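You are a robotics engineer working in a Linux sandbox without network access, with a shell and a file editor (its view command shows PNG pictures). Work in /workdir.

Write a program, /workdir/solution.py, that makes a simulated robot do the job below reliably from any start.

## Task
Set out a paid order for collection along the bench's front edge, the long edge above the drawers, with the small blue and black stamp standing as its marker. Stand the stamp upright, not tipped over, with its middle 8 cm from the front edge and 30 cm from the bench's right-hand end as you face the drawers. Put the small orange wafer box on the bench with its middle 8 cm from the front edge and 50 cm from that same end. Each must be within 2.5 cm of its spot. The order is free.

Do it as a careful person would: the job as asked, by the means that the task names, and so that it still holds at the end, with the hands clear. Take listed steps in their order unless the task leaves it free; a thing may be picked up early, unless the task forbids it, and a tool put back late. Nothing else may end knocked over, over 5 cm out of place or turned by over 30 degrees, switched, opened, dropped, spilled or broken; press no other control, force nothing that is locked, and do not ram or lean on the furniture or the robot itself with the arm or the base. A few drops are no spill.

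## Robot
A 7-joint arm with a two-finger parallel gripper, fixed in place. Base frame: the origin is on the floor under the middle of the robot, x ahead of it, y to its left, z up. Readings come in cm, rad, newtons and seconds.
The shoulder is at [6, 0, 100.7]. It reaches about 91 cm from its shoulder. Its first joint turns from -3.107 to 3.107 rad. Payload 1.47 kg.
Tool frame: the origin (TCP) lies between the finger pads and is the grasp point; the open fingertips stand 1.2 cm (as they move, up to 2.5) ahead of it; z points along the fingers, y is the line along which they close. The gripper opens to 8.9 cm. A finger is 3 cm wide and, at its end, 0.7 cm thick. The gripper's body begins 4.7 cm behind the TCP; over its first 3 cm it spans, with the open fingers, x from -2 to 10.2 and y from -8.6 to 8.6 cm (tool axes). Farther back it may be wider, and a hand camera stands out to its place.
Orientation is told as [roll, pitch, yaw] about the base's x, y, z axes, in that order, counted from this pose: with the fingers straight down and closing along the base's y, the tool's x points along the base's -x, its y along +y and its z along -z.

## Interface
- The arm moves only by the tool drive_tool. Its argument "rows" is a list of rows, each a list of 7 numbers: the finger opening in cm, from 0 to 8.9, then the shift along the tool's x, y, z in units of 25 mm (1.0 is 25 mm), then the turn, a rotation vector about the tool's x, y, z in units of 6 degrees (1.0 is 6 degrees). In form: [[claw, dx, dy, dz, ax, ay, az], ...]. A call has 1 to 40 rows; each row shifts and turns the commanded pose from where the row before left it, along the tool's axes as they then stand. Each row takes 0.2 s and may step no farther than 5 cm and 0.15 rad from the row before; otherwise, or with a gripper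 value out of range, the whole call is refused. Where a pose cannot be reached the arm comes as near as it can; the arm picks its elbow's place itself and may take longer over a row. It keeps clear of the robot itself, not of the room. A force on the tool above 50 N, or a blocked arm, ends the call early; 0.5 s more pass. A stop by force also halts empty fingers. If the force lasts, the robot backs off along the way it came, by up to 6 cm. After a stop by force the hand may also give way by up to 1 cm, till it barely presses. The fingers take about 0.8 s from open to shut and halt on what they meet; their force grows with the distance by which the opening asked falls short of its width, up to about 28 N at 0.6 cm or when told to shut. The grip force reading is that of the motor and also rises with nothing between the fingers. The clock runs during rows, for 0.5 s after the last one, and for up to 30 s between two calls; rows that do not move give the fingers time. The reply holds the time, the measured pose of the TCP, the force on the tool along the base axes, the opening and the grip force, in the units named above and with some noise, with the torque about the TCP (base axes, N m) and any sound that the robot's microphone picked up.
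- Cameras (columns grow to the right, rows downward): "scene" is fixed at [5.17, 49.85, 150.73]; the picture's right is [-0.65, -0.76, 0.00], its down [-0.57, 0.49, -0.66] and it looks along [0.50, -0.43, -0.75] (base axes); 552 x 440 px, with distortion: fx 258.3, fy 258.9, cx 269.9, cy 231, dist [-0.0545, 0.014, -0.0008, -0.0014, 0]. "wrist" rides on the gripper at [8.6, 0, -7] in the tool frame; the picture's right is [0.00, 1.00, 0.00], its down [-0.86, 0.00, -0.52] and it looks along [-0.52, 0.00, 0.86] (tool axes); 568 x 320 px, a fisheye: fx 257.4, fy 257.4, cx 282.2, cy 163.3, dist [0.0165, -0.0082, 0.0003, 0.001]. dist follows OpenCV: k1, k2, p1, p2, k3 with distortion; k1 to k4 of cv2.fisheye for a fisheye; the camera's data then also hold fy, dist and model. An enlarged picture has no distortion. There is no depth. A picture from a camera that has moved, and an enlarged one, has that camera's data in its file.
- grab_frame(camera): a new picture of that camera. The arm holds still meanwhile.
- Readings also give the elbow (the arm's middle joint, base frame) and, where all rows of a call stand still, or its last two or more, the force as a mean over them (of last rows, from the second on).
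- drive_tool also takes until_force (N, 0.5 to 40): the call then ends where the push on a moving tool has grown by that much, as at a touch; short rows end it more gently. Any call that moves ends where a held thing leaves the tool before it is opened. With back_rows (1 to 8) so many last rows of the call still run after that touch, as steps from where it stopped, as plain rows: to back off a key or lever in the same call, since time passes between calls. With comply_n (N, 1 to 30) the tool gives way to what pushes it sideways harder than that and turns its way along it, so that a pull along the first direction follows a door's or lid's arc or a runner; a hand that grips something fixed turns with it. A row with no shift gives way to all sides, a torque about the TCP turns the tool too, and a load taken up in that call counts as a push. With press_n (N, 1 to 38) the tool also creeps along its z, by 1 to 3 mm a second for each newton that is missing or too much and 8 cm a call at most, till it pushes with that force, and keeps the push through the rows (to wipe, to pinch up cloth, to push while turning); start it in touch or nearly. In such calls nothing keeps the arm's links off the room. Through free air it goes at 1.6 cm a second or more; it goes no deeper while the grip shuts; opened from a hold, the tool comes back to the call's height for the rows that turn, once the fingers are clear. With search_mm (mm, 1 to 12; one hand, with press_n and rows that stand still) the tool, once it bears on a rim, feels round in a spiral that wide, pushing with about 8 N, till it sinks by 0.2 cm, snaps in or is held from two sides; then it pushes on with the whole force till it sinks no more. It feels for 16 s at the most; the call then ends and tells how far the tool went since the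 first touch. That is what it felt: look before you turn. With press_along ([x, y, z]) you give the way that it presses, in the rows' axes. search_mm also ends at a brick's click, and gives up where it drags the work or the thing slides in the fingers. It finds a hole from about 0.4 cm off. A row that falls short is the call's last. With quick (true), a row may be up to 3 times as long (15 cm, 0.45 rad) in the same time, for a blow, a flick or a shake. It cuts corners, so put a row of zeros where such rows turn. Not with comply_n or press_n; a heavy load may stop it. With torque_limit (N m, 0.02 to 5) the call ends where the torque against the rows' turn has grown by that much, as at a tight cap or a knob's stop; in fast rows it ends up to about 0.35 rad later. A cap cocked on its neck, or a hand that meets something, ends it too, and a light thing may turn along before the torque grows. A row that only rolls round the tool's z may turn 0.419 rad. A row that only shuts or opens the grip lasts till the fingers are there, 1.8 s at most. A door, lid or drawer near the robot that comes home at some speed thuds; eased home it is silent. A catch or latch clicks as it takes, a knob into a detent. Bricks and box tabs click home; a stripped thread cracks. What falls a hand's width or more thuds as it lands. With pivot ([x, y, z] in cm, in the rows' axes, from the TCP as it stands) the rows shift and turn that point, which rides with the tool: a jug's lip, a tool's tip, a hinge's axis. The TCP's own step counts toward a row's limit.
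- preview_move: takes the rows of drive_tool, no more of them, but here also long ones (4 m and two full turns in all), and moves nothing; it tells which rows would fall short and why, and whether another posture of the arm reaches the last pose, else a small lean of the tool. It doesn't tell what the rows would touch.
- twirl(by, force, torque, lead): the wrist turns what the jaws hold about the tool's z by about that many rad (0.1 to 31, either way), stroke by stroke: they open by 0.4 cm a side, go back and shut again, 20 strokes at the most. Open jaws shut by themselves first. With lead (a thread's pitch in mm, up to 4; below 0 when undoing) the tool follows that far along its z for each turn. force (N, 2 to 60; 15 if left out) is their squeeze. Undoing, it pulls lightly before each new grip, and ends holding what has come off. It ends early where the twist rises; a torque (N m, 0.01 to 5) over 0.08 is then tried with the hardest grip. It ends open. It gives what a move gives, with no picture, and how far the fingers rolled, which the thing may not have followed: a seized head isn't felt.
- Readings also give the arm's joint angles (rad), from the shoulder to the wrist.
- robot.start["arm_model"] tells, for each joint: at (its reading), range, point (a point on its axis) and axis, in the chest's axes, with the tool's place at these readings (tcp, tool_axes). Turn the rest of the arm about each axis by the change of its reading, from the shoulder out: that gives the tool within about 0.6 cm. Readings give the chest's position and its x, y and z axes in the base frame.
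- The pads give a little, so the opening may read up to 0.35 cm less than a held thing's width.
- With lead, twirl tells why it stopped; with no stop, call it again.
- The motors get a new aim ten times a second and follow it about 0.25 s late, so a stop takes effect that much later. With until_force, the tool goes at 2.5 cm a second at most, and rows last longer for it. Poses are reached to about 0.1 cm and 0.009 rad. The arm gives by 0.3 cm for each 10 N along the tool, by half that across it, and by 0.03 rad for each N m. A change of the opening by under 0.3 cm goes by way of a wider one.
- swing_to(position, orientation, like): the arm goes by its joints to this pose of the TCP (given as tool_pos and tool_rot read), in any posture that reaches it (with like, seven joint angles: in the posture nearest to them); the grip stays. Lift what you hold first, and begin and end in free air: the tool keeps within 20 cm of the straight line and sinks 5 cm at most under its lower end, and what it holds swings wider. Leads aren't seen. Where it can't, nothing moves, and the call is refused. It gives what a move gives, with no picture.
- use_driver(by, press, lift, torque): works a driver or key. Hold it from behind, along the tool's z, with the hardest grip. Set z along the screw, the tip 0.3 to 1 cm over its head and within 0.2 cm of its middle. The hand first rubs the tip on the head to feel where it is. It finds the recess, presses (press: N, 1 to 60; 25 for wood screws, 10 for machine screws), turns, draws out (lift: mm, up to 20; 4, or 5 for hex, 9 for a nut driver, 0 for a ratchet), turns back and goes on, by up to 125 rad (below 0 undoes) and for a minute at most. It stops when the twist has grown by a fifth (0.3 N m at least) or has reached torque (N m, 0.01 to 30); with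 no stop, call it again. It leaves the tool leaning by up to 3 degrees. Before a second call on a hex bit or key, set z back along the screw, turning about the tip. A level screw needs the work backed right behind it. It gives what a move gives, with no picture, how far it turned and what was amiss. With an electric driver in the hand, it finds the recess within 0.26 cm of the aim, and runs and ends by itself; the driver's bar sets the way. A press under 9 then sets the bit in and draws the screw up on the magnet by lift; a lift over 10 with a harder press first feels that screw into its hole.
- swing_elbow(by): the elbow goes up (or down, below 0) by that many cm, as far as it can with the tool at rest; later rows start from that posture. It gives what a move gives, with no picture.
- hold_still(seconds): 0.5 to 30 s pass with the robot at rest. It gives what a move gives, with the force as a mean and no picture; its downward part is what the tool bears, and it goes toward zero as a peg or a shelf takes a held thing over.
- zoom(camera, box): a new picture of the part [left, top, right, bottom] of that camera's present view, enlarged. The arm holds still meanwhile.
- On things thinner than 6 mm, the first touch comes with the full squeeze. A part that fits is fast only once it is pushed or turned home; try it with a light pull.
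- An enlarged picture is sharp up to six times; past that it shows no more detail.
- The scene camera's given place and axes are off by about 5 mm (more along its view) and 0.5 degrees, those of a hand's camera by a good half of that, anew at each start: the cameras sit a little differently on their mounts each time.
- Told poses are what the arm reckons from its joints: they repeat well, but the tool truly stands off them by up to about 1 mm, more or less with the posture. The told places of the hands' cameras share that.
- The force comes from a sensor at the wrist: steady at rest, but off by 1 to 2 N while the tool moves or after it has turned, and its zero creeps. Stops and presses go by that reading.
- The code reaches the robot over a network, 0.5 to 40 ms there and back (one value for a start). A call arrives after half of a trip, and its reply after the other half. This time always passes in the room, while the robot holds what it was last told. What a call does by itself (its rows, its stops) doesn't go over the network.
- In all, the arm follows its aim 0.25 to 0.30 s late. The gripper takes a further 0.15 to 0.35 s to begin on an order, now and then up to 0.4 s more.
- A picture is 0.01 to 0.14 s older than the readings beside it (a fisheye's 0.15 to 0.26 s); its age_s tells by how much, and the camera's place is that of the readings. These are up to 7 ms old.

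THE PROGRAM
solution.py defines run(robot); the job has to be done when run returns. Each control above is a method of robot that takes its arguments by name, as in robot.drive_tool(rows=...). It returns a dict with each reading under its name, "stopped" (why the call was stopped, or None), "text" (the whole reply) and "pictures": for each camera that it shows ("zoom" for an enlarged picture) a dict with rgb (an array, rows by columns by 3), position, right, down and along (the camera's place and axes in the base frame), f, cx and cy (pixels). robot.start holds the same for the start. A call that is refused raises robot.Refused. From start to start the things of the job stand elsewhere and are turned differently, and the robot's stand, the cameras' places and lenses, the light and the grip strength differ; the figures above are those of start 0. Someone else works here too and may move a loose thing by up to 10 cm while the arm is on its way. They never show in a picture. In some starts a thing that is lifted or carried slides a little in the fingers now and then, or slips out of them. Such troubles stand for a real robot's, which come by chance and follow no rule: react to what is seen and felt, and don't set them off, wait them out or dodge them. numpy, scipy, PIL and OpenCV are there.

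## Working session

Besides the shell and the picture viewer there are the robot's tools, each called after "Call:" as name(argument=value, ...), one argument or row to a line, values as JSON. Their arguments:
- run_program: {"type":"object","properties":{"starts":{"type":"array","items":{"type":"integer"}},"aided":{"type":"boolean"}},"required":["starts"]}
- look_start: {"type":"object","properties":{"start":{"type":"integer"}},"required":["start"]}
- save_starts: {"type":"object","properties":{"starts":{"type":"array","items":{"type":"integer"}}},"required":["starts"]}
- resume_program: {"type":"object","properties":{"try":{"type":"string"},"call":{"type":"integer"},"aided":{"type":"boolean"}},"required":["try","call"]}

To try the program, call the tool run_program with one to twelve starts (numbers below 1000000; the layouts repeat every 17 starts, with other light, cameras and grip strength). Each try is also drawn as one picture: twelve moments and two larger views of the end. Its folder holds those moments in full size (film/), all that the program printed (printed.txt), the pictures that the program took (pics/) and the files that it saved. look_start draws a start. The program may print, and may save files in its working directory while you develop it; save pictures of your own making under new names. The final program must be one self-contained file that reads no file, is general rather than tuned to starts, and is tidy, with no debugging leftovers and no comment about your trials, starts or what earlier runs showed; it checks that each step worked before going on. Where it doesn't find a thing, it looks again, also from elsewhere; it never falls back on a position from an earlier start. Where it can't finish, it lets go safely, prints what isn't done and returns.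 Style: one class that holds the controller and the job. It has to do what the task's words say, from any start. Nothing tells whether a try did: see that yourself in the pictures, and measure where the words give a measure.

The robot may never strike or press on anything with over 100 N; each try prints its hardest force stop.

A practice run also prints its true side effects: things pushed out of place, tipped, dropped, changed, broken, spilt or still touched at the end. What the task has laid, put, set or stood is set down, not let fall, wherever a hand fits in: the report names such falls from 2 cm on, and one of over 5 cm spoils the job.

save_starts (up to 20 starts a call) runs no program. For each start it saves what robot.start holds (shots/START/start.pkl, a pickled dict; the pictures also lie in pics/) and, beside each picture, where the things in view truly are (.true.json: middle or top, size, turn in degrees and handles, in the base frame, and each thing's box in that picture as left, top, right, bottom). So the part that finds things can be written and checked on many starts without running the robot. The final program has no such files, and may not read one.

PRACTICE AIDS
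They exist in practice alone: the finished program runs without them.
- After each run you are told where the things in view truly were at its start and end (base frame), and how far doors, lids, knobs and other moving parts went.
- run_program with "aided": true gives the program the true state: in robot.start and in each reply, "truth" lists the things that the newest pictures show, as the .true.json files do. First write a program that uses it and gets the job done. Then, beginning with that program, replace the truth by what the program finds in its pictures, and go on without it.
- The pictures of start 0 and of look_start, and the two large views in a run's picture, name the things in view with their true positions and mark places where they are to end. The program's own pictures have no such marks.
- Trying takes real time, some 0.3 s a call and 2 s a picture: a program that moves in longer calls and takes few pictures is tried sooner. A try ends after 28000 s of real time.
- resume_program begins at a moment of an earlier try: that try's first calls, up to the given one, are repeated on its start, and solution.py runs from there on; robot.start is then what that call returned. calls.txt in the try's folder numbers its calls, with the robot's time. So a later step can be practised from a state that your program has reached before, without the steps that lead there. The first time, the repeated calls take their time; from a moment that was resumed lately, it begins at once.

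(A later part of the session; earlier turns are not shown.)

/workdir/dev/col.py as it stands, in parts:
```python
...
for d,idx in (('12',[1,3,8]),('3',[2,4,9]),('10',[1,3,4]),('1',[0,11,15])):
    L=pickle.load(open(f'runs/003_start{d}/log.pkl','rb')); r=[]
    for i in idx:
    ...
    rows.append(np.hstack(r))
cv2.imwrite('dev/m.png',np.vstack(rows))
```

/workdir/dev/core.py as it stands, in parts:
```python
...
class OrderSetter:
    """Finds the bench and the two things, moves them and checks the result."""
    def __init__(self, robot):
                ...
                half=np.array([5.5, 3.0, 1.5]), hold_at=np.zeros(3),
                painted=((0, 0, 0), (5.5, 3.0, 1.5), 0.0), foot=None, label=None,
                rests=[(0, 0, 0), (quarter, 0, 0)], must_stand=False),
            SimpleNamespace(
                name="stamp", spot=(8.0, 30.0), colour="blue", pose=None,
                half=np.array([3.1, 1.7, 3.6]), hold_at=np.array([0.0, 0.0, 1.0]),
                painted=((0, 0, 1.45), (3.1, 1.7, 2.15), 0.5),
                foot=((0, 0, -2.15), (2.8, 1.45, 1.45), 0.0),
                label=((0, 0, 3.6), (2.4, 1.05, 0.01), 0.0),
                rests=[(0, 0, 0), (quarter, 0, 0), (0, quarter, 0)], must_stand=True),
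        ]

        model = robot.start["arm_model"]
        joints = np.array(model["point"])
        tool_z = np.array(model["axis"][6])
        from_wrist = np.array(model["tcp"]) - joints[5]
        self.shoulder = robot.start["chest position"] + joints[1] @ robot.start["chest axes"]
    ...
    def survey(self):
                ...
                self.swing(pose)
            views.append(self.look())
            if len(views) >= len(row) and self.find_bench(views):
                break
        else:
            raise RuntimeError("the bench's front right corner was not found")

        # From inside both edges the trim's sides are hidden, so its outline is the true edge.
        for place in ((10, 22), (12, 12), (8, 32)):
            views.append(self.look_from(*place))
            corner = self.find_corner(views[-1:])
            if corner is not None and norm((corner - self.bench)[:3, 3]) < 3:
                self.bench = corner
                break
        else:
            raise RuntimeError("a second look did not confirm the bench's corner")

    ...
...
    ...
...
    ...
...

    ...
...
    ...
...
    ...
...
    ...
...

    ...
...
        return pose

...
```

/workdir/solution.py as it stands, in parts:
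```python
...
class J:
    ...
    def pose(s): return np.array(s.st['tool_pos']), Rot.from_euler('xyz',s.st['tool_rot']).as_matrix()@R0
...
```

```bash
        return [self.frame(self.turn(s * tip) @ start[:3, :3] @ self.turn(s * twist * UP),
                           start[:3, 3] + s * span) for s in np.linspace(0, 1, count + 1)]

    def looking(self, heading, lean):
        """Tool axes with the camera on the far side and the fingers leaning that way."""
        return self.turn((heading + np.pi) * UP) @ FINGERS_DOWN @ self.turn([0, lean, 0])

    def look_from(self, inward, along):
        """A view straight down on that place of the bench."""
        heading = np.arctan2(self.bench[1, 0], self.bench[0, 0])
        place = self.apply(self.bench, [inward - 4, along, 30])
        self.travel(self.hover(self.frame(self.looking(heading, 0.58), place), 0))
        return self.look()

    # ----------------------------------------------------------------- pictures

    def look(self):
        return self.digest(self.robot.grab_frame(camera="wrist")["pictures"]["wrist"])

    def digest(self, picture):
        """A picture's geometry, and its colours as log ratios against the pale surfaces."""
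        axes = np.column_stack([picture["right"], picture["down"], picture["along"]])
        view = SimpleNamespace(origin=np.array(picture["position"]), axes=axes, lens=picture)
        own_rays = self.camera_rays(picture)
        view.rays = own_rays @ axes.T.astype(np.float32)
        view.valid = own_rays[..., 2] > own_rays[round(picture["cy"]), 8, 2]
        view.valid &= ~self.finger_mask(view)

        smooth = cv2.GaussianBlur(np.float32(picture["rgb"]), (0, 0), 0.8)
        red, green, blue = cv2.split(np.log(smooth + 8))
        view.glare = smooth.min(axis=2) > 235
        usable = view.valid & ~view.glare
        pale = usable & (green >= np.median(green[usable]))
        view.red, view.blue, view.light = (
            layer - np.median(layer[pale]) for layer in (red - green, blue - green, green))
        view.red[view.glare] = view.blue[view.glare] = 0
        view.colours = {
            "orange": np.minimum(view.red / 0.28, -view.blue / 0.12),
            "blue": np.where(view.red < 0.08, view.blue / 0.25, 0),
        }
        return view

    def camera_rays(self, picture):
        if self.pixel_rays is None:
            rows, columns = picture["rgb"].shape[:2]
            grid = np.dstack(np.meshgrid(np.arange(columns), np.arange(rows))).astype(float)
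            matrix = np.array([[picture["f"], 0, picture["cx"]],
                               [0, picture["fy"], picture["cy"]], [0, 0, 1]])
            flat = cv2.fisheye.undistortPoints(
                grid.reshape(-1, 1, 2), matrix, np.array(picture["dist"], float))
            rays = np.dstack([flat.reshape(rows, columns, 2), np.ones((rows, columns))])
            self.pixel_rays = np.float32(rays / norm(rays, axis=2, keepdims=True))
        return self.pixel_rays

    def finger_mask(self, view):
        width = round(self.state["width"], 1)
        if width not in self.finger_masks:
            tip = np.interp(width, [3.0, 6.0, OPEN], [2.5, FINGERTIP, 1.2])
            parts = []
            for side in (1, -1):
                parts.append(((0, side * (width / 2 + 0.6), tip - 3), (1.9, 1.0, 3.4), 0))
                parts.append(((0, side * (width / 2 + 2.2), tip - 6.5), (2.2, 2.6, 2.6), 0))
            self.finger_masks[width] = np.any(
                [self.gap(view, view.rays, self.tool(), part) < 0 for part in parts], axis=0)
        return self.finger_masks[width]

    def project(self, view, points):
        x, y, z = np.moveaxis((points - view.origin) @ view.axes, -1, 0)
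        radius = np.hypot(x, y) + 1e-9
        angle = np.minimum(np.arctan2(radius, z), 1.5)
        scale = angle * np.polyval([*view.lens["dist"][::-1], 1], angle ** 2) / radius
        return (np.float32(view.lens["cx"] + view.lens["f"] * scale * x),
                np.float32(view.lens["cy"] + view.lens["fy"] * scale * y))

    def pixels(self, view, points):
        """Rows and columns where the points appear, and whether the view shows them."""
        u, v = (np.rint(value).astype(int) for value in self.project(view, points))
        rows = np.clip(v, 0, view.valid.shape[0] - 1)
        columns = np.clip(u, 0, view.valid.shape[1] - 1)
        return rows, columns, (rows == v) & (columns == u) & view.valid[rows, columns]

    def sample(self, view, layer, points):
        """A layer's values at a grid of points; NaN where the view does not show them."""
        layer = np.float32(np.where(view.valid, layer, np.nan))
        return cv2.remap(layer, *self.project(view, points), cv2.INTER_LINEAR, borderValue=np.nan)

    @staticmethod
    def meet(view, rays, height):
        """Where the rays meet a level plane."""
        fall = np.minimum(rays[..., 2:], -0.05)
        return view.origin + rays * (height - view.origin[2]) / fall

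    # ---------------------------------------------------------------- the bench

    def find_bench(self, views):
        """Measures the top's height, by its colours and then its fine pattern, and the corner."""
        lowest_camera = min(view.origin[2] for view in views)
        warmth = [np.clip(view.red - view.blue, -0.4, 0.4) for view in views]
        self.bench = None
        self.height = self.match_height(views, warmth, 3, lowest_camera - np.arange(20, 70, 1.0))
        self.bench = self.find_corner(views)
        if self.bench is not None:
            pattern = [view.light for view in views]
            self.height = self.match_height(views, pattern, 1, self.height + np.arange(-6, 3, 0.15))
            self.bench = self.find_corner(views)
        return self.bench is not None

    def match_height(self, views, layers, blur, heights):
        """The height of the plane on which the detail of neighbouring views agrees best."""
        details = [np.tanh(20 * (cv2.GaussianBlur(layer, (0, 0), blur)
                                 - cv2.GaussianBlur(layer, (0, 0), 3 * blur))) for layer in layers]
        scores = np.zeros(len(heights))
        for (first, second), (own, other) in zip(zip(views, views[1:]), zip(details, details[1:])):
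            own = np.where(first.valid, own, 0)[::3, ::3]
            for index, height in enumerate(heights):
                points = self.meet(first, first.rays[::3, ::3], height)
                agreement = own * self.sample(second, other, points)
                if self.bench is not None:
                    agreement *= self.apply(inv(self.bench), points)[..., :2].min(axis=2) > -3
                scores[index] += np.nansum(agreement)
        return heights[np.argmax(scores)]

    def find_corner(self, views):
        """The pose of the corner where the wooden trims of the front and the right end meet."""
        cell = 0.25
        x, y = np.meshgrid(np.arange(15, 110, cell), np.arange(-75, 75, cell))
        grid = np.dstack([x + self.shoulder[0], y + self.shoulder[1], np.full_like(x, self.height)])
        votes = np.zeros_like(x)
        for view in views:
            warmth = view.red - view.blue
            wood = (warmth > 0.2) & (warmth < 0.9) & (view.red > 0.03) & (view.red < 0.3)
            votes += np.nan_to_num(self.sample(view, wood, grid) - 0.5)
        points = grid[votes > 0]
        if len(points) < 500:
            return None

        best = (0, None)
        for heading in np.radians(np.arange(-40, 40, 0.25)):
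            axes = self.turn(heading * UP)
            (front, front_mass), (end, end_mass) = (
                self.densest_band(values, cell) for values in (points @ axes).T[:2])
            if front_mass + end_mass > best[0]:
                best = (front_mass + end_mass, self.frame(axes, axes @ [front, end, self.height]))
        rough = best[1]
        inward, along, _ = self.apply(inv(rough), points).T
        front = self.outer_border(inward, along, np.arange(4, 70), cell)
        end = self.outer_border(along, inward, np.arange(4, 26), cell)
        beyond = self.outer_border(inward, along, np.arange(-16, -4), cell)
        if len(front) < 20 or len(end) < 6 or len(beyond) > 3:
            return None
        dx, dy, x0, y0 = cv2.fitLine(np.float32(front), cv2.DIST_L1, 0, 0.001, 0.001).ravel()
        slope = dy / dx
        corner = [y0 - slope * x0, np.median(end[:, 1] + slope * end[:, 0]), 0]
        return rough @ self.frame(self.turn(-np.arctan(slope) * UP), corner)

    @staticmethod
    def densest_band(values, cell):
        counts = np.bincount(((values - values.min()) / cell).astype(int), minlength=13)
        mass = np.convolve(counts, np.hanning(13), "same")
        return values.min() + cell * np.argmax(mass), mass.max()

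    @staticmethod
    def outer_border(across, along, stations, cell):
        """(station, outer border) wherever a whole, narrow band runs along across = 0."""
        found = []
        for station in stations:
            cut = across[(np.abs(along - station) < 0.5) & (np.abs(across) < 3)]
            breadth = len(cut) * cell ** 2
            if 1.2 < breadth < 4.5 and np.ptp(cut) < breadth + 0.5:
                found.append((station, cut.mean() - breadth / 2))
        return np.array(found)

    def clutter_mask(self, view):
        """Where the view shows something coloured or dark on the bench, the two things aside."""
        below = self.apply(inv(self.bench), self.meet(view, view.rays, self.height))
        mask = (np.hypot(view.red, view.blue) > 0.2) | (view.light < -1.0)
        mask &= view.valid & (below[..., :2].min(axis=2) > 3.5)
        for thing in self.things:
            if thing.pose is not None:
                mask &= self.gap(view, view.rays, thing.pose, ((0, 0, 0), thing.half, 0)) > 1.2
        mask = cv2.morphologyEx(np.uint8(mask), cv2.MORPH_OPEN, np.ones((5, 5), np.uint8))
        return cv2.dilate(mask, cv2.getStructuringElement(cv2.MORPH_ELLIPSE, (13, 13))) > 0

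    # --------------------------------------------------------------- the things

    def update(self, view):
        """Takes over the pose of each thing that the view shows well; gives their names."""
        seen = []
        for thing in self.things:
            pose = self.locate(thing, view)
            if pose is not None:
                thing.pose = pose
                seen.append(thing.name)
        return seen

    def locate(self, thing, view):
        """The resting pose that best explains a patch of the thing's colour, or None."""
        best = (0.6, None)
        freedom = np.diag([20.0, 20, 0, 0, 0, 5])[[0, 1, 5]]
        for patch in self.patches(thing, view):
            foot = self.meet(view, patch.middle, self.height + thing.half[2])
            inward, along, _ = self.apply(inv(self.bench), foot)
            area = patch.area * (norm(foot - view.origin) / view.lens["f"]) ** 2
            faces = 4 * thing.half * np.roll(thing.half, 1)
            if min(inward, along) < -3 or not 0.4 * faces.min() < area < 1.5 * faces.sum():
                continue
            for index, rest in enumerate(thing.rests):
                two_ended = index > 0 and thing.foot is not None
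                for yaw in np.radians(np.arange(0, 360 if two_ended else 180, 45)):
                    axes = self.turn(yaw * UP) @ self.turn(rest)
                    offset = axes @ thing.painted[0]
                    level = self.height + np.abs(axes[2]) @ thing.half + offset[2]
                    guess = self.frame(axes, self.meet(view, patch.middle, level) - offset)
                    pose, fitting = self.fit(thing, view, patch, guess, freedom)
                    if fitting < 0.6 or self.shown(thing, view, pose) < 0.8:
                        continue
                    score = self.likeness(thing, view, patch, pose) - (0.05 if index else 0)
                    if score > best[0]:
                        best = (score, pose)
                if best[0] > 0.82:
                    return best[1]
        return best[1]

    def track(self, thing, view, guess, held):
        """The pose of the thing between the fingers, found from a guess, or None."""
        spread = [2, 0.3, 2, 0.02, 0.3, 0.02] if held else [2, 2, 0.4, 0.02, 0.02, 0.2]
        freedom = np.diag(spread) @ np.kron(np.eye(2), self.tool()[:3, :3].T)
        for patch in self.patches(thing, view)[:1]:
            pose, fitting = self.fit(thing, view, patch, guess, freedom)
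            if fitting > 0.6 and self.likeness(thing, view, patch, pose) > 0.4:
                return pose
        return None

    def patches(self, thing, view):
        """The largest patches of the thing's colour, each with the rays to its outline.

        A point of the outline is firm where the colour ends sharply on the patch's
        convex side. Elsewhere a finger, a glare or the print may have cut into it.
        """
        colour = np.float32(view.colours[thing.colour])
        mask = (colour > 1) & view.valid
        joined = cv2.morphologyEx(np.uint8(mask), cv2.MORPH_CLOSE, np.ones((5, 5), np.uint8))
        outlines, _ = cv2.findContours(joined, cv2.RETR_EXTERNAL, cv2.CHAIN_APPROX_NONE)
        sharp = cv2.morphologyEx(colour, cv2.MORPH_GRADIENT, np.ones((5, 5), np.uint8)) > 0.55
        clear = cv2.erode(np.uint8(view.valid), np.ones((7, 7), np.uint8), borderValue=0) > 0
        found = []
        for outline in sorted(outlines, key=cv2.contourArea, reverse=True)[:4]:
            hull = cv2.convexHull(outline)
            points = outline[::1 + len(outline) // 160, 0]
            u, v = points.T
            depth = np.array([cv2.pointPolygonTest(hull, point.tolist(), True) for point in points])
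            firm = sharp[v, u] & clear[v, u] & (depth < 2.5)
            if cv2.contourArea(hull) < 120 or np.count_nonzero(firm) < 20:
                continue
            left, top, wide, high = cv2.boundingRect(outline)
            pad = max(wide, high)
            stride = 1 + pad // 40
            window = np.s_[max(top - pad, 0):top + high + pad:stride,
                           max(left - pad, 0):left + wide + pad:stride]
            own = cv2.fillConvexPoly(np.zeros(mask.shape, np.uint8), hull, 1) > 0
            valid = view.valid[window]
            found.append(SimpleNamespace(
                area=cv2.contourArea(hull), middle=view.rays[own].mean(axis=0),
                outline=np.float64(view.rays[v, u]), firm=firm, rays=view.rays[window][valid],
                painted=(mask & own)[window][valid], dark=view.light[window][valid] < -0.55))
        return found

    def fit(self, thing, view, patch, guess, freedom):
        """Moves the guess along the rows of freedom (shift, turn) till the outlines agree.

        Gives the pose and the share of the firm outline that lies on the model's.
        """
        to_pixels = view.lens["f"] / norm(guess[:3, 3] - view.origin)

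        def posed(amounts):
            change = amounts @ freedom
            return self.frame(self.turn(change[3:]) @ guess[:3, :3], guess[:3, 3] + change[:3])

        def errors(amounts):
            # The outline's pixels are the last ones inside the patch.
            error = to_pixels * self.gap(view, patch.outline, posed(amounts), thing.painted) + 1.2
            return np.where(patch.firm, error, np.maximum(error, 0))

        def residuals(amounts, scale):
            error = errors(amounts) / scale
            return np.concatenate([np.sign(error) * np.sqrt(np.log1p(error ** 2)), amounts])

        amounts = np.zeros(len(freedom))
        for scale in (8.0, 1.5):
            amounts = least_squares(residuals, amounts, args=(scale,), method="lm",
                                    ftol=1e-3, max_nfev=120).x
        return posed(amounts), np.mean(np.abs(errors(amounts)[patch.firm]) < 3)

    def likeness(self, thing, view, patch, pose):
        """The share of the pixels in and about the model that look as the model says."""
        painted = self.gap(view, patch.rays, pose, thing.painted) < 0
        foot = label = np.zeros_like(painted)
        if thing.foot:
            foot = (self.gap(view, patch.rays, pose, thing.foot) < 0) & ~painted
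        if thing.label and self.apply(inv(pose), view.origin)[2] > thing.half[2]:
            label = self.gap(view, patch.rays, pose, thing.label) < 0
        right = (painted & (patch.painted != label)) | (foot & patch.dark & ~patch.painted)
        return right.sum() / max((painted | foot | patch.painted).sum(), 1)

    def shown(self, thing, view, pose):
        body = self.apply(pose, self.box_points(-thing.half, thing.half))
        return self.pixels(view, body)[2].mean()

    # ----------------------------------------------------------------- geometry

    @staticmethod
    def gap(view, rays, pose, part):
        """By how much each ray misses a rounded box; below zero where it hits."""
        centre, half, radius = part
        origin = (view.origin - pose[:3, 3]) @ pose[:3, :3] - centre
        ray = np.moveaxis(rays @ pose[:3, :3], -1, 0)
        half = np.subtract(half, radius)
        gaps = [(np.abs(origin[i] * ray[j] - origin[j] * ray[i])
                 - half[i] * np.abs(ray[j]) - half[j] * np.abs(ray[i]))
                / np.sqrt(ray[i] ** 2 + ray[j] ** 2 + 1e-12) for i, j in ((0, 1), (1, 2), (2, 0))]
        return np.max(gaps, axis=0) - radius

    @staticmethod
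    def turn(vector):
        return cv2.Rodrigues(np.array(vector, float))[0]

    @staticmethod
    def frame(axes, place):
        pose = np.eye(4)
        pose[:3, :3], pose[:3, 3] = axes, place
        return pose

    @staticmethod
    def apply(pose, points):
        return np.asarray(points) @ pose[:3, :3].T + pose[:3, 3]

    @staticmethod
    def angle(first, second):
        return np.arccos(np.clip((np.sum(first[:3, :3] * second[:3, :3]) - 1) / 2, -1, 1))

    @staticmethod
    def box_points(low, high):
        """Points about 2 cm apart that fill a box."""
        ticks = [np.linspace(a, b, 2 + int((b - a) / 2.2)) for a, b in zip(low, high)]
        return np.array(list(product(*ticks)))

    def corners(self, thing, pose):
        return self.apply(pose, np.array(list(product((-1, 1), repeat=3))) * thing.half)

    def shifted(self, pose, shift):
        return self.frame(pose[:3, :3], pose[:3, 3] + shift)

    def backed(self, pose, distance):
        return self.shifted(pose, -distance * pose[:3, 2])


def run(robot):
    OrderSetter(robot).run()
E
cat > dev/off.py <<'E'
import sys,pickle,glob,time,numpy as np,cv2
sys.path.insert(0,'dev'); from core import *
np.set_printoptions(precision=2,suppress=True,linewidth=200)
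NM={'wafer box':'wafer box','stamp':'self-inking stamp'}
def err(j,t,pose,tr):
    y=(np.degrees(np.arctan2(pose[1,0],pose[0,0]))-tr['yaw']+90)%180-90
    return np.r_[pose[:3,3]-tr['centre'],y,np.degrees(np.arccos(min(1,pose[2,2])))-tr['tilt']]
E={}
for d in sorted(glob.glob(sys.argv[1])):
    L=pickle.load(open(d+'/log.pkl','rb'))
    j=OrderSetter(SimpleNamespace(start=pickle.load(open('shots/0/start.pkl','rb'))))
    V=[]
    for e in L: j.state=e['st']; V.append(j.digest(e['pic']))
    c=np.array([t for t in L[0]['truth'] if t['name']=='bench corner'][0]['top'])-[10,37,0]
    t0=time.time(); ok=j.find_bench(V[:3]); t1=time.time()-t0
    c2=j.find_corner(V[-1:])
    print(d,ok,j.height,None if not ok else (j.bench[:3,3]-c,np.degrees(j.bench[1,0]).round(2)),None if c2 is None else (c2[:3,3]-c,np.degrees(c2[1,0]).round(2)),round(t1,1))
    for e,v in zip(L,V):
        j.state=e['st']; k=e['tag'].split()[0]
        for t in j.things:
            tr=[x for x in e['truth'] if x['name']==NM[t.name]]
            if not tr: continue
            tr=tr[0]; own=NM[t.name] in e['tag']; t0=time.time()
            if k in('around','shut','lifted','over','down'):
                if not own: continue
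                if k=='around': held=inv(j.tool())@j.frame(j.turn([0,0,np.radians(tr['yaw'])]),tr['centre'])
                p=j.track(t,v,j.tool()@held,k!='around')
            else: p=j.locate(t,v)
            E.setdefault((t.name,k,own),[]).append((None if p is None else err(j,t,p,tr),time.time()-t0,d))
for k,v in sorted(E.items()):
    g=np.array([e for e,_,_ in v if e is not None])
    print(k,len(g),'/',len(v),'mean',g.mean(0) if len(g) else '','max',abs(g).max(0) if len(g) else '','t',round(np.mean([t for _,t,_ in v]),2),[d.split('start')[1] for e,_,d in v if e is None])
E
python3 dev/off.py 'runs/003_*'
```

```text
runs/003_start1 True 80.02000000000001 (array([-0.35,  0.28,  0.02]), np.float64(0.55)) (array([-0.45, -0.08,  0.02]), np.float64(0.42)) 0.6
runs/003_start10 True 80.27000000000001 (array([0.16, 0.76, 0.27]), np.float64(0.0)) (array([-0.12,  0.55,  0.27]), np.float64(0.0)) 1.0
runs/003_start12 True 79.53000000000002 (array([-0.21,  0.7 , -0.47]), np.float64(-0.63)) (array([-0.15,  0.49, -0.47]), np.float64(-0.33)) 0.6
runs/003_start13 True 80.38000000000002 (array([-0.13,  0.78,  0.38]), np.float64(-0.45)) (array([-0.25,  1.28,  0.38]), np.float64(-0.35)) 0.7
runs/003_start16 True 79.87 (array([-0.2 ,  0.21, -0.13]), np.float64(-0.29)) (array([-0.21,  0.12, -0.13]), np.float64(-0.49)) 0.8
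runs/003_start2 True 79.53000000000002 (array([ 0.06,  0.31, -0.47]), np.float64(0.25)) (array([ 0.48, -0.32, -0.47]), np.float64(0.75)) 0.6
runs/003_start3 True 79.95000000000002 (array([-0.27, -0.43, -0.05]), np.float64(0.26)) (array([-0.66, -0.25, -0.05]), np.float64(-0.33)) 0.6
runs/003_start4 True 80.29 (array([0.13, 0.88, 0.29]), np.float64(-0.06)) (array([0.13, 1.02, 0.29]), np.float64(-0.05)) 0.6
runs/003_start5 True 80.55000000000001 (array([0.6 , 0.6 , 0.55]), np.float64(-0.33)) (array([0.62, 0.56, 0.55]), np.float64(-0.0)) 0.5
runs/003_start6 True 80.81 (array([0.41, 1.33, 0.81]), np.float64(-0.0)) (array([0.79, 0.26, 0.81]), np.float64(1.01)) 0.6
runs/003_start7 True 79.86000000000001 (array([-0.37,  0.36, -0.14]), np.float64(0.01)) (array([-0.06,  0.86, -0.14]), np.float64(-0.0)) 0.6
runs/003_start8 True 79.70000000000002 (array([ 0.37,  0.12, -0.3 ]), np.float64(-0.0)) (array([ 0.64,  0.15, -0.3 ]), np.float64(-0.26)) 0.6
('stamp', 'after', False) 0 / 12 mean  max  t 0.0 ['1', '10', '12', '13', '16', '2', '3', '4', '5', '6', '7', '8']
('stamp', 'after', True) 12 / 12 mean [-0.03 -0.12  0.06  0.03  0.  ] max [0.47 0.93 0.81 0.72 0.  ] t 0.11 []
('stamp', 'around', True) 12 / 12 mean [-0.05  0.1  -0.13 -0.02  0.59] max [0.44 0.68 0.65 0.72 1.47] t 0.01 []
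('stamp', 'down', True) 9 / 12 mean [ 0.04  0.45 -1.19 -0.01 17.78] max [ 0.34  0.91  3.1   0.89 38.38] t 0.02 ['1', '3', '7']
('stamp', 'final', False) 12 / 12 mean [ 0.18 -0.03  0.06  0.21  0.  ] max [0.76 0.51 0.81 1.31 0.  ] t 0.06 []
('stamp', 'hover', False) 0 / 15 mean  max  t 0.0 ['1', '10', '10', '10', '12', '13', '16', '2', '3', '4', '4', '5', '6', '7', '8']
('stamp', 'hover', True) 12 / 12 mean [ 0.04 -0.11  0.06  0.02  0.  ] max [0.45 0.83 0.81 0.54 0.  ] t 0.09 []
('stamp', 'lifted', True) 9 / 12 mean [-0.05  0.24 -0.71 -0.08 14.62] max [ 0.41  0.91  3.07  0.73 38.39] t 0.01 ['1', '2', '3']
('stamp', 'near', False) 0 / 14 mean  max  t 0.0 ['1', '10', '10', '12', '13', '16', '2', '3', '4', '4', '5', '6', '7', '8']
('stamp', 'near', True) 12 / 12 mean [ 0.03 -0.02  0.06  0.04  0.  ] max [0.41 0.7  0.81 2.01 0.  ] t 0.06 []
('stamp', 'over', True) 9 / 12 mean [ 0.01  0.29 -0.85 -0.14 15.53] max [ 0.42  0.84  3.17  0.5  37.54] t 0.02 ['1', '2', '3']
('stamp', 'shut', True) 9 / 12 mean [-0.01  0.03 -0.62  0.09 17.27] max [ 0.37  0.88  3.25  0.44 52.  ] t 0.01 ['1', '2', '3']
('stamp', 'survey', False) 36 / 36 mean [0.03 0.18 0.06 0.11 0.  ] max [0.75 0.78 0.81 3.21 0.  ] t 0.04 []
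('wafer box', 'after', False) 12 / 12 mean [-0.05 -0.07  0.06 -0.26  0.  ] max [0.6  1.13 0.81 0.77 0.  ] t 0.06 []
('wafer box', 'after', True) 12 / 12 mean [-0.05  0.01  0.06 -0.21  0.  ] max [0.43 0.66 0.81 0.64 0.  ] t 0.05 []
('wafer box', 'around', True) 12 / 12 mean [-0.05  0.03  0.04  0.2   0.4 ] max [0.39 0.48 0.49 0.76 0.82] t 0.01 []
('wafer box', 'down', True) 12 / 12 mean [-0.08  0.08 -0.02  0.11  0.31] max [0.44 0.51 0.52 0.79 1.47] t 0.01 []
('wafer box', 'final', False) 9 / 12 mean [0.08 0.17 0.1  0.05 0.  ] max [0.68 0.48 0.81 1.07 0.  ] t 0.19 ['1', '3', '7']
('wafer box', 'hover', False) 6 / 12 mean [-0.26  0.4  -0.09  0.24  0.  ] max [0.85 1.04 0.47 0.7  0.  ] t 0.13 ['10', '16', '2', '4', '5', '6']
('wafer box', 'hover', True) 15 / 15 mean [ 0.05  0.04  0.11 -0.3   0.  ] max [0.26 0.79 0.81 0.87 0.  ] t 0.06 []
('wafer box', 'lifted', True) 12 / 12 mean [-0.05  0.1  -0.04  0.19  0.44] max [0.4  0.55 0.54 0.44 1.64] t 0.01 []
('wafer box', 'near', False) 0 / 12 mean  max  t 0.04 ['1', '10', '12', '13', '16', '2', '3', '4', '5', '6', '7', '8']
('wafer box', 'near', True) 13 / 14 mean [-0.27 -0.04  0.06 -0.21  0.  ] max [3.29 3.32 0.81 3.36 0.  ] t 0.07 ['5']
('wafer box', 'over', True) 12 / 12 mean [-0.09  0.07 -0.02  0.22  0.23] max [0.42 0.45 0.5  0.59 1.33] t 0.01 []
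('wafer box', 'shut', True) 12 / 12 mean [-0.06  0.08 -0.05  0.26  0.66] max [0.42 0.49 0.53 0.93 1.41] t 0.01 []
('wafer box', 'survey', False) 29 / 36 mean [ 0.06  0.13  0.08 -0.12  0.  ] max [0.82 0.68 0.81 1.39 0.  ] t 0.13 ['12', '16', '2', '3', '5', '6', '8']
```

```bash
cd /workdir; cat > dev/vis.py <<'E'
import sys,pickle,glob,time,numpy as np,cv2
sys.path.insert(0,'dev'); from core import *
NM={'wafer box':'wafer box','stamp':'self-inking stamp'}
def draw(j,v,t,poses,im=None):
    im=v.lens['rgb'][:,:,::-1].copy() if im is None else im
    cv2.drawContours(im,cv2.findContours(np.uint8(v.valid),1,1)[0],-1,(255,0,255),1)
    for p,c in poses:
        if p is None: continue
        for part in (t.painted,t.foot,t.label):
            if part: cv2.drawContours(im,cv2.findContours(np.uint8(j.gap(v,v.rays,p,part)<0),0,1)[0],-1,c,1)
    for pa in j.patches(t,v):
        r,c,_=j.pixels(v,v.origin+pa.outline)
        for a,b,f in zip(r,c,pa.firm): cv2.circle(im,(int(b),int(a)),1,(0,255,0) if f else (0,0,255),-1)
    return im
def save(ims):
    while len(ims)%3: ims.append(ims[0]*0)
    cv2.imwrite('dev/m.png',np.vstack([np.hstack(ims[i:i+3]) for i in range(0,len(ims),3)]))
if __name__=='__main__':
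  ims=[]
  for a in sys.argv[1:]:
    d,tag,k=a.split(':'); L=pickle.load(open(f'runs/003_start{d}/log.pkl','rb'))
    j=OrderSetter(SimpleNamespace(start=pickle.load(open('shots/0/start.pkl','rb')))); t=j.things[int(k)]
    c=np.array([t for t in L[0]['truth'] if t['name']=='bench corner'][0]['top'])-[10,37,0]; j.height=80; j.bench=j.frame(np.eye(3),c)
    e=[e for e in L if e['tag'].startswith(tag) and (' ' not in e['tag'] or NM[t.name] in e['tag'])][0]
    j.state=e['st']; v=j.digest(e['pic']); tr=[x for x in e['truth'] if x['name']==NM[t.name]][0]
    g=j.frame(j.turn([0,0,np.radians(tr['yaw'])]),tr['centre'])
    p=j.track(t,v,g,True) if tag in('shut','over','lifted') else j.locate(t,v)
    ims.append(draw(j,v,t,[(g,(255,255,0)),(p,(0,255,255))]))
  save(ims)
E
python3 dev/vis.py 1:shut:1 2:shut:1 4:shut:1 5:shut:1 12:shut:1 7:over:1 5:near:0 10:near:0 1:final:0
```

```text
(no output)
```

View /workdir/dev/m.png

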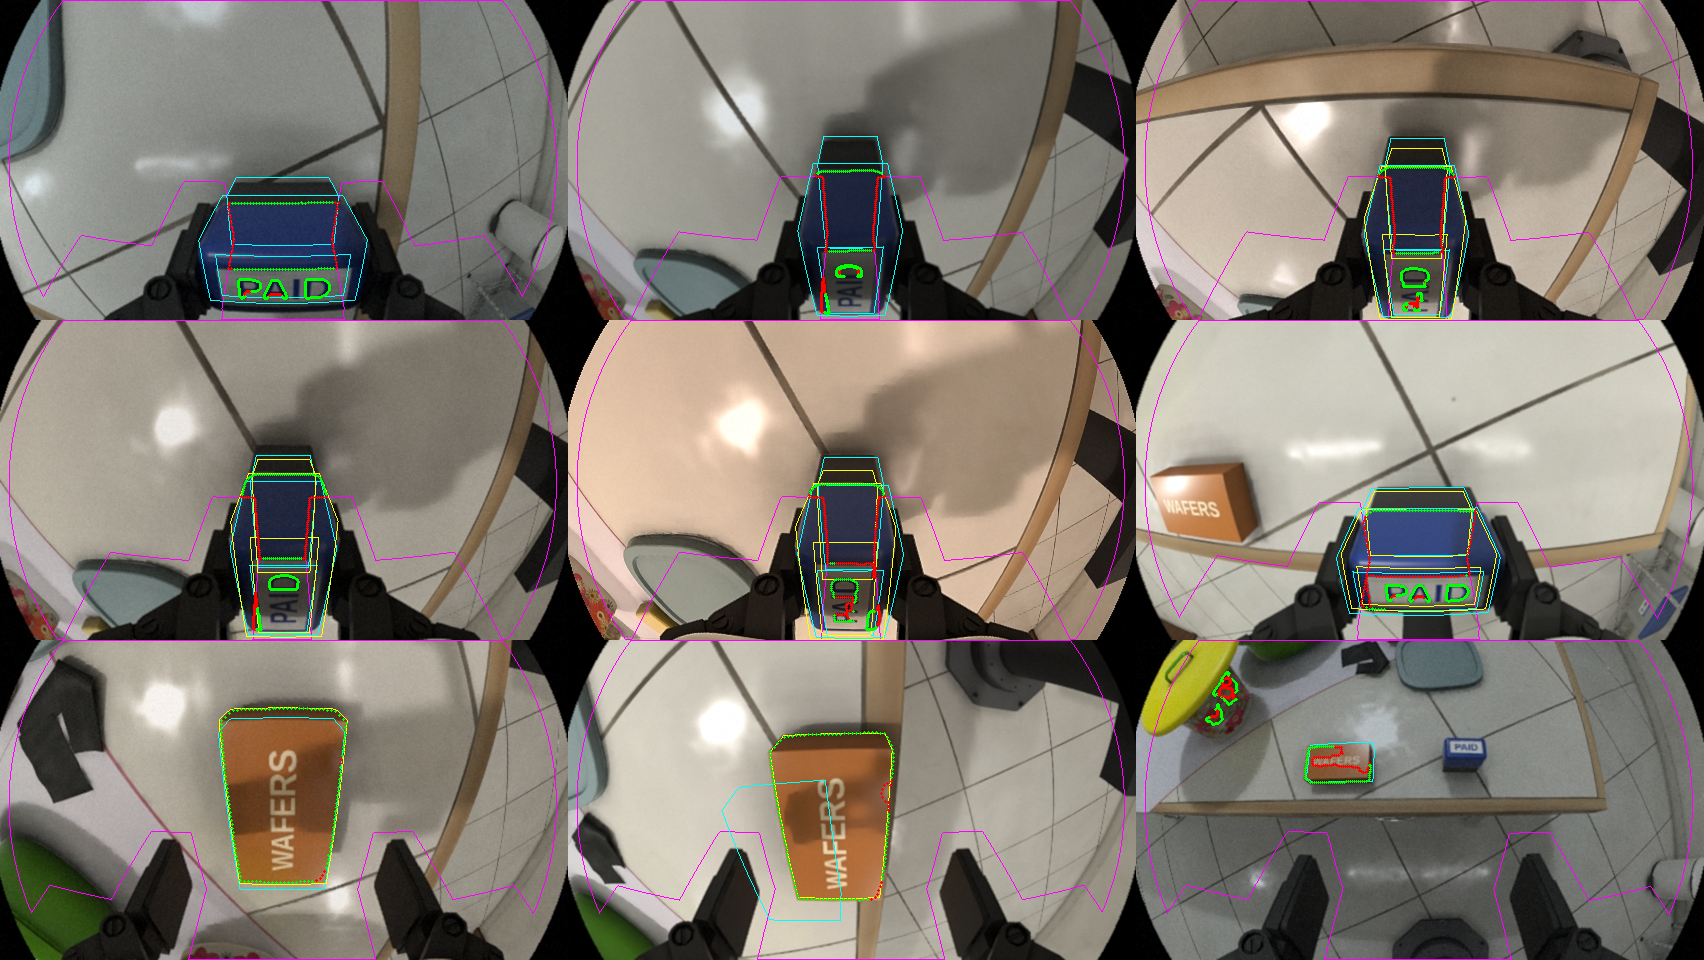

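```bash
cd /workdir; cat > dev/ed.py <<'E'
def ed(*pairs,f='dev/core.py'):
    s=open(f).read()
    for a,b in pairs:
        assert s.count(a)==1,(s.count(a),a)
        s=s.replace(a,b)
    open(f,'w').write(s)
E
python3 - <<'E'
import sys; sys.path.insert(0,'dev'); from ed import ed
ed(('''        view.valid = own_rays[..., 2] > own_rays[round(picture["cy"]), 8, 2]
        view.valid &= ~self.finger_mask(view)
''','''        view.in_lens = own_rays[..., 2] > own_rays[round(picture["cy"]), 8, 2]
        view.valid = view.in_lens & ~self.finger_mask(view)
'''),
('''        freedom = np.diag([20.0, 20, 0, 0, 0, 5])[[0, 1, 5]]
        for patch in self.patches(thing, view):''','''        freedom = np.diag([20, 20, 0.05, 0, 0, 5])[[0, 1, 2, 5]]
        for patch in self.patches(thing, view, view.valid):'''),
('''                    if score > best[0]:
                        best = (score, pose)
''','''                    if score > best[0]:
                        pose[2, 3] = guess[2, 3]
                        best = (score, pose)
'''),
('self.patches(thing, view)[:1]','self.patches(thing, view, view.in_lens)[:1]'),
('def patches(self, thing, view):','def patches(self, thing, view, region):'),
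('mask = (colour > 1) & view.valid','mask = (colour > 1) & region'),
('cv2.erode(np.uint8(view.valid)','cv2.erode(np.uint8(region)'),
('valid = view.valid[window]','valid = region[window]'),
('''                painted=(mask & own)[window][valid], dark=view.light[window][valid] < -0.55))''',
'''                painted=(mask & own)[window][valid], tinted=colour[window][valid] > 0.35,
                dark=view.light[window][valid] < -0.55))'''),
('''        return right.sum() / max(''','''        faded = painted & patch.tinted & ~right & ~label
        return (right.sum() + 0.6 * faded.sum()) / max('''),
('(2.4, 1.05, 0.01)','(2.4, 1.0, 0.01)'),
('((10, 22), (12, 12), (8, 32))','((10, 16), (12, 8), (8, 28))'))
ed(('j.patches(t,v)','j.patches(t,v,v.in_lens)'),f='dev/vis.py')
E
python3 dev/off.py 'runs/003_*' | grep -v '^runs' | grep -v 'mean  max'; python3 dev/vis.py 1:shut:1 2:shut:1 4:shut:1 5:shut:1 12:shut:1 7:over:1 16:over:1 3:over:1 3:shut:1
```

```text
('stamp', 'after', True) 12 / 12 mean [-0.03 -0.12  0.06  0.03  0.  ] max [0.46 0.9  0.81 0.71 0.  ] t 0.04 []
('stamp', 'around', True) 12 / 12 mean [-0.04  0.1  -0.12 -0.1   0.58] max [0.4  0.68 0.65 0.72 1.71] t 0.01 []
('stamp', 'down', True) 11 / 12 mean [-0.01 -0.04  0.14 -0.16  2.01] max [0.35 0.53 0.74 2.06 6.15] t 0.01 ['3']
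('stamp', 'final', False) 12 / 12 mean [ 0.18 -0.03  0.06  0.25  0.  ] max [0.77 0.51 0.81 1.3  0.  ] t 0.03 []
('stamp', 'hover', True) 12 / 12 mean [ 0.04 -0.1   0.06  0.02  0.  ] max [0.43 0.81 0.81 0.54 0.  ] t 0.04 []
('stamp', 'lifted', True) 12 / 12 mean [-0.01 -0.03  0.13 -0.24  3.01] max [0.4  0.53 0.78 1.26 6.95] t 0.01 []
('stamp', 'near', True) 12 / 12 mean [ 0.04  0.01  0.06 -0.12  0.  ] max [0.37 0.64 0.81 0.67 0.  ] t 0.05 []
('stamp', 'over', True) 11 / 12 mean [-0.01 -0.04  0.09 -0.12  2.71] max [0.41 0.53 0.69 0.98 6.2 ] t 0.01 ['3']
('stamp', 'shut', True) 12 / 12 mean [-0.01 -0.05  0.15  0.05  3.42] max [0.32 0.48 0.66 0.95 7.71] t 0.01 []
('stamp', 'survey', False) 36 / 36 mean [0.04 0.19 0.06 0.14 0.  ] max [0.76 0.78 0.81 3.21 0.  ] t 0.03 []
('wafer box', 'after', False) 12 / 12 mean [-0.05 -0.04  0.06 -0.28  0.  ] max [0.6  1.08 0.81 0.77 0.  ] t 0.03 []
('wafer box', 'after', True) 12 / 12 mean [-0.05  0.02  0.06 -0.2   0.  ] max [0.43 0.65 0.81 0.61 0.  ] t 0.04 []
('wafer box', 'around', True) 12 / 12 mean [-0.05  0.03  0.04  0.2   0.4 ] max [0.38 0.48 0.49 0.75 0.82] t 0.01 []
('wafer box', 'down', True) 12 / 12 mean [-0.04 -0.1   0.47 -0.34  5.97] max [ 0.38  0.73  1.54  1.44 16.89] t 0.01 []
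('wafer box', 'final', False) 12 / 12 mean [0.04 0.13 0.06 0.03 0.  ] max [0.69 0.49 0.81 1.08 0.  ] t 0.09 []
('wafer box', 'hover', False) 10 / 12 mean [-0.11  0.2   0.06  0.46  0.  ] max [0.84 1.27 0.81 1.23 0.  ] t 0.11 ['16', '4']
('wafer box', 'hover', True) 15 / 15 mean [ 0.05  0.04  0.11 -0.29  0.  ] max [0.27 0.69 0.81 0.81 0.  ] t 0.04 []
('wafer box', 'lifted', True) 12 / 12 mean [-0.01 -0.06  0.39 -0.09  5.32] max [ 0.4   0.54  1.58  0.81 16.2 ] t 0.01 []
('wafer box', 'near', True) 14 / 14 mean [-0.26 -0.09  0.09 -0.24  0.  ] max [3.3  3.32 0.81 3.36 0.  ] t 0.03 []
('wafer box', 'over', True) 12 / 12 mean [-0.03 -0.08  0.38 -0.37  5.07] max [ 0.36  0.48  1.55  1.2  14.24] t 0.01 []
('wafer box', 'shut', True) 12 / 12 mean [-0.03 -0.13  0.5   0.    6.86] max [ 0.36  0.89  1.51  0.89 16.37] t 0.01 []
('wafer box', 'survey', False) 34 / 36 mean [ 0.07  0.12  0.08 -0.04  0.  ] max [0.89 0.69 0.81 1.91 0.  ] t 0.06 ['12', '16']
```

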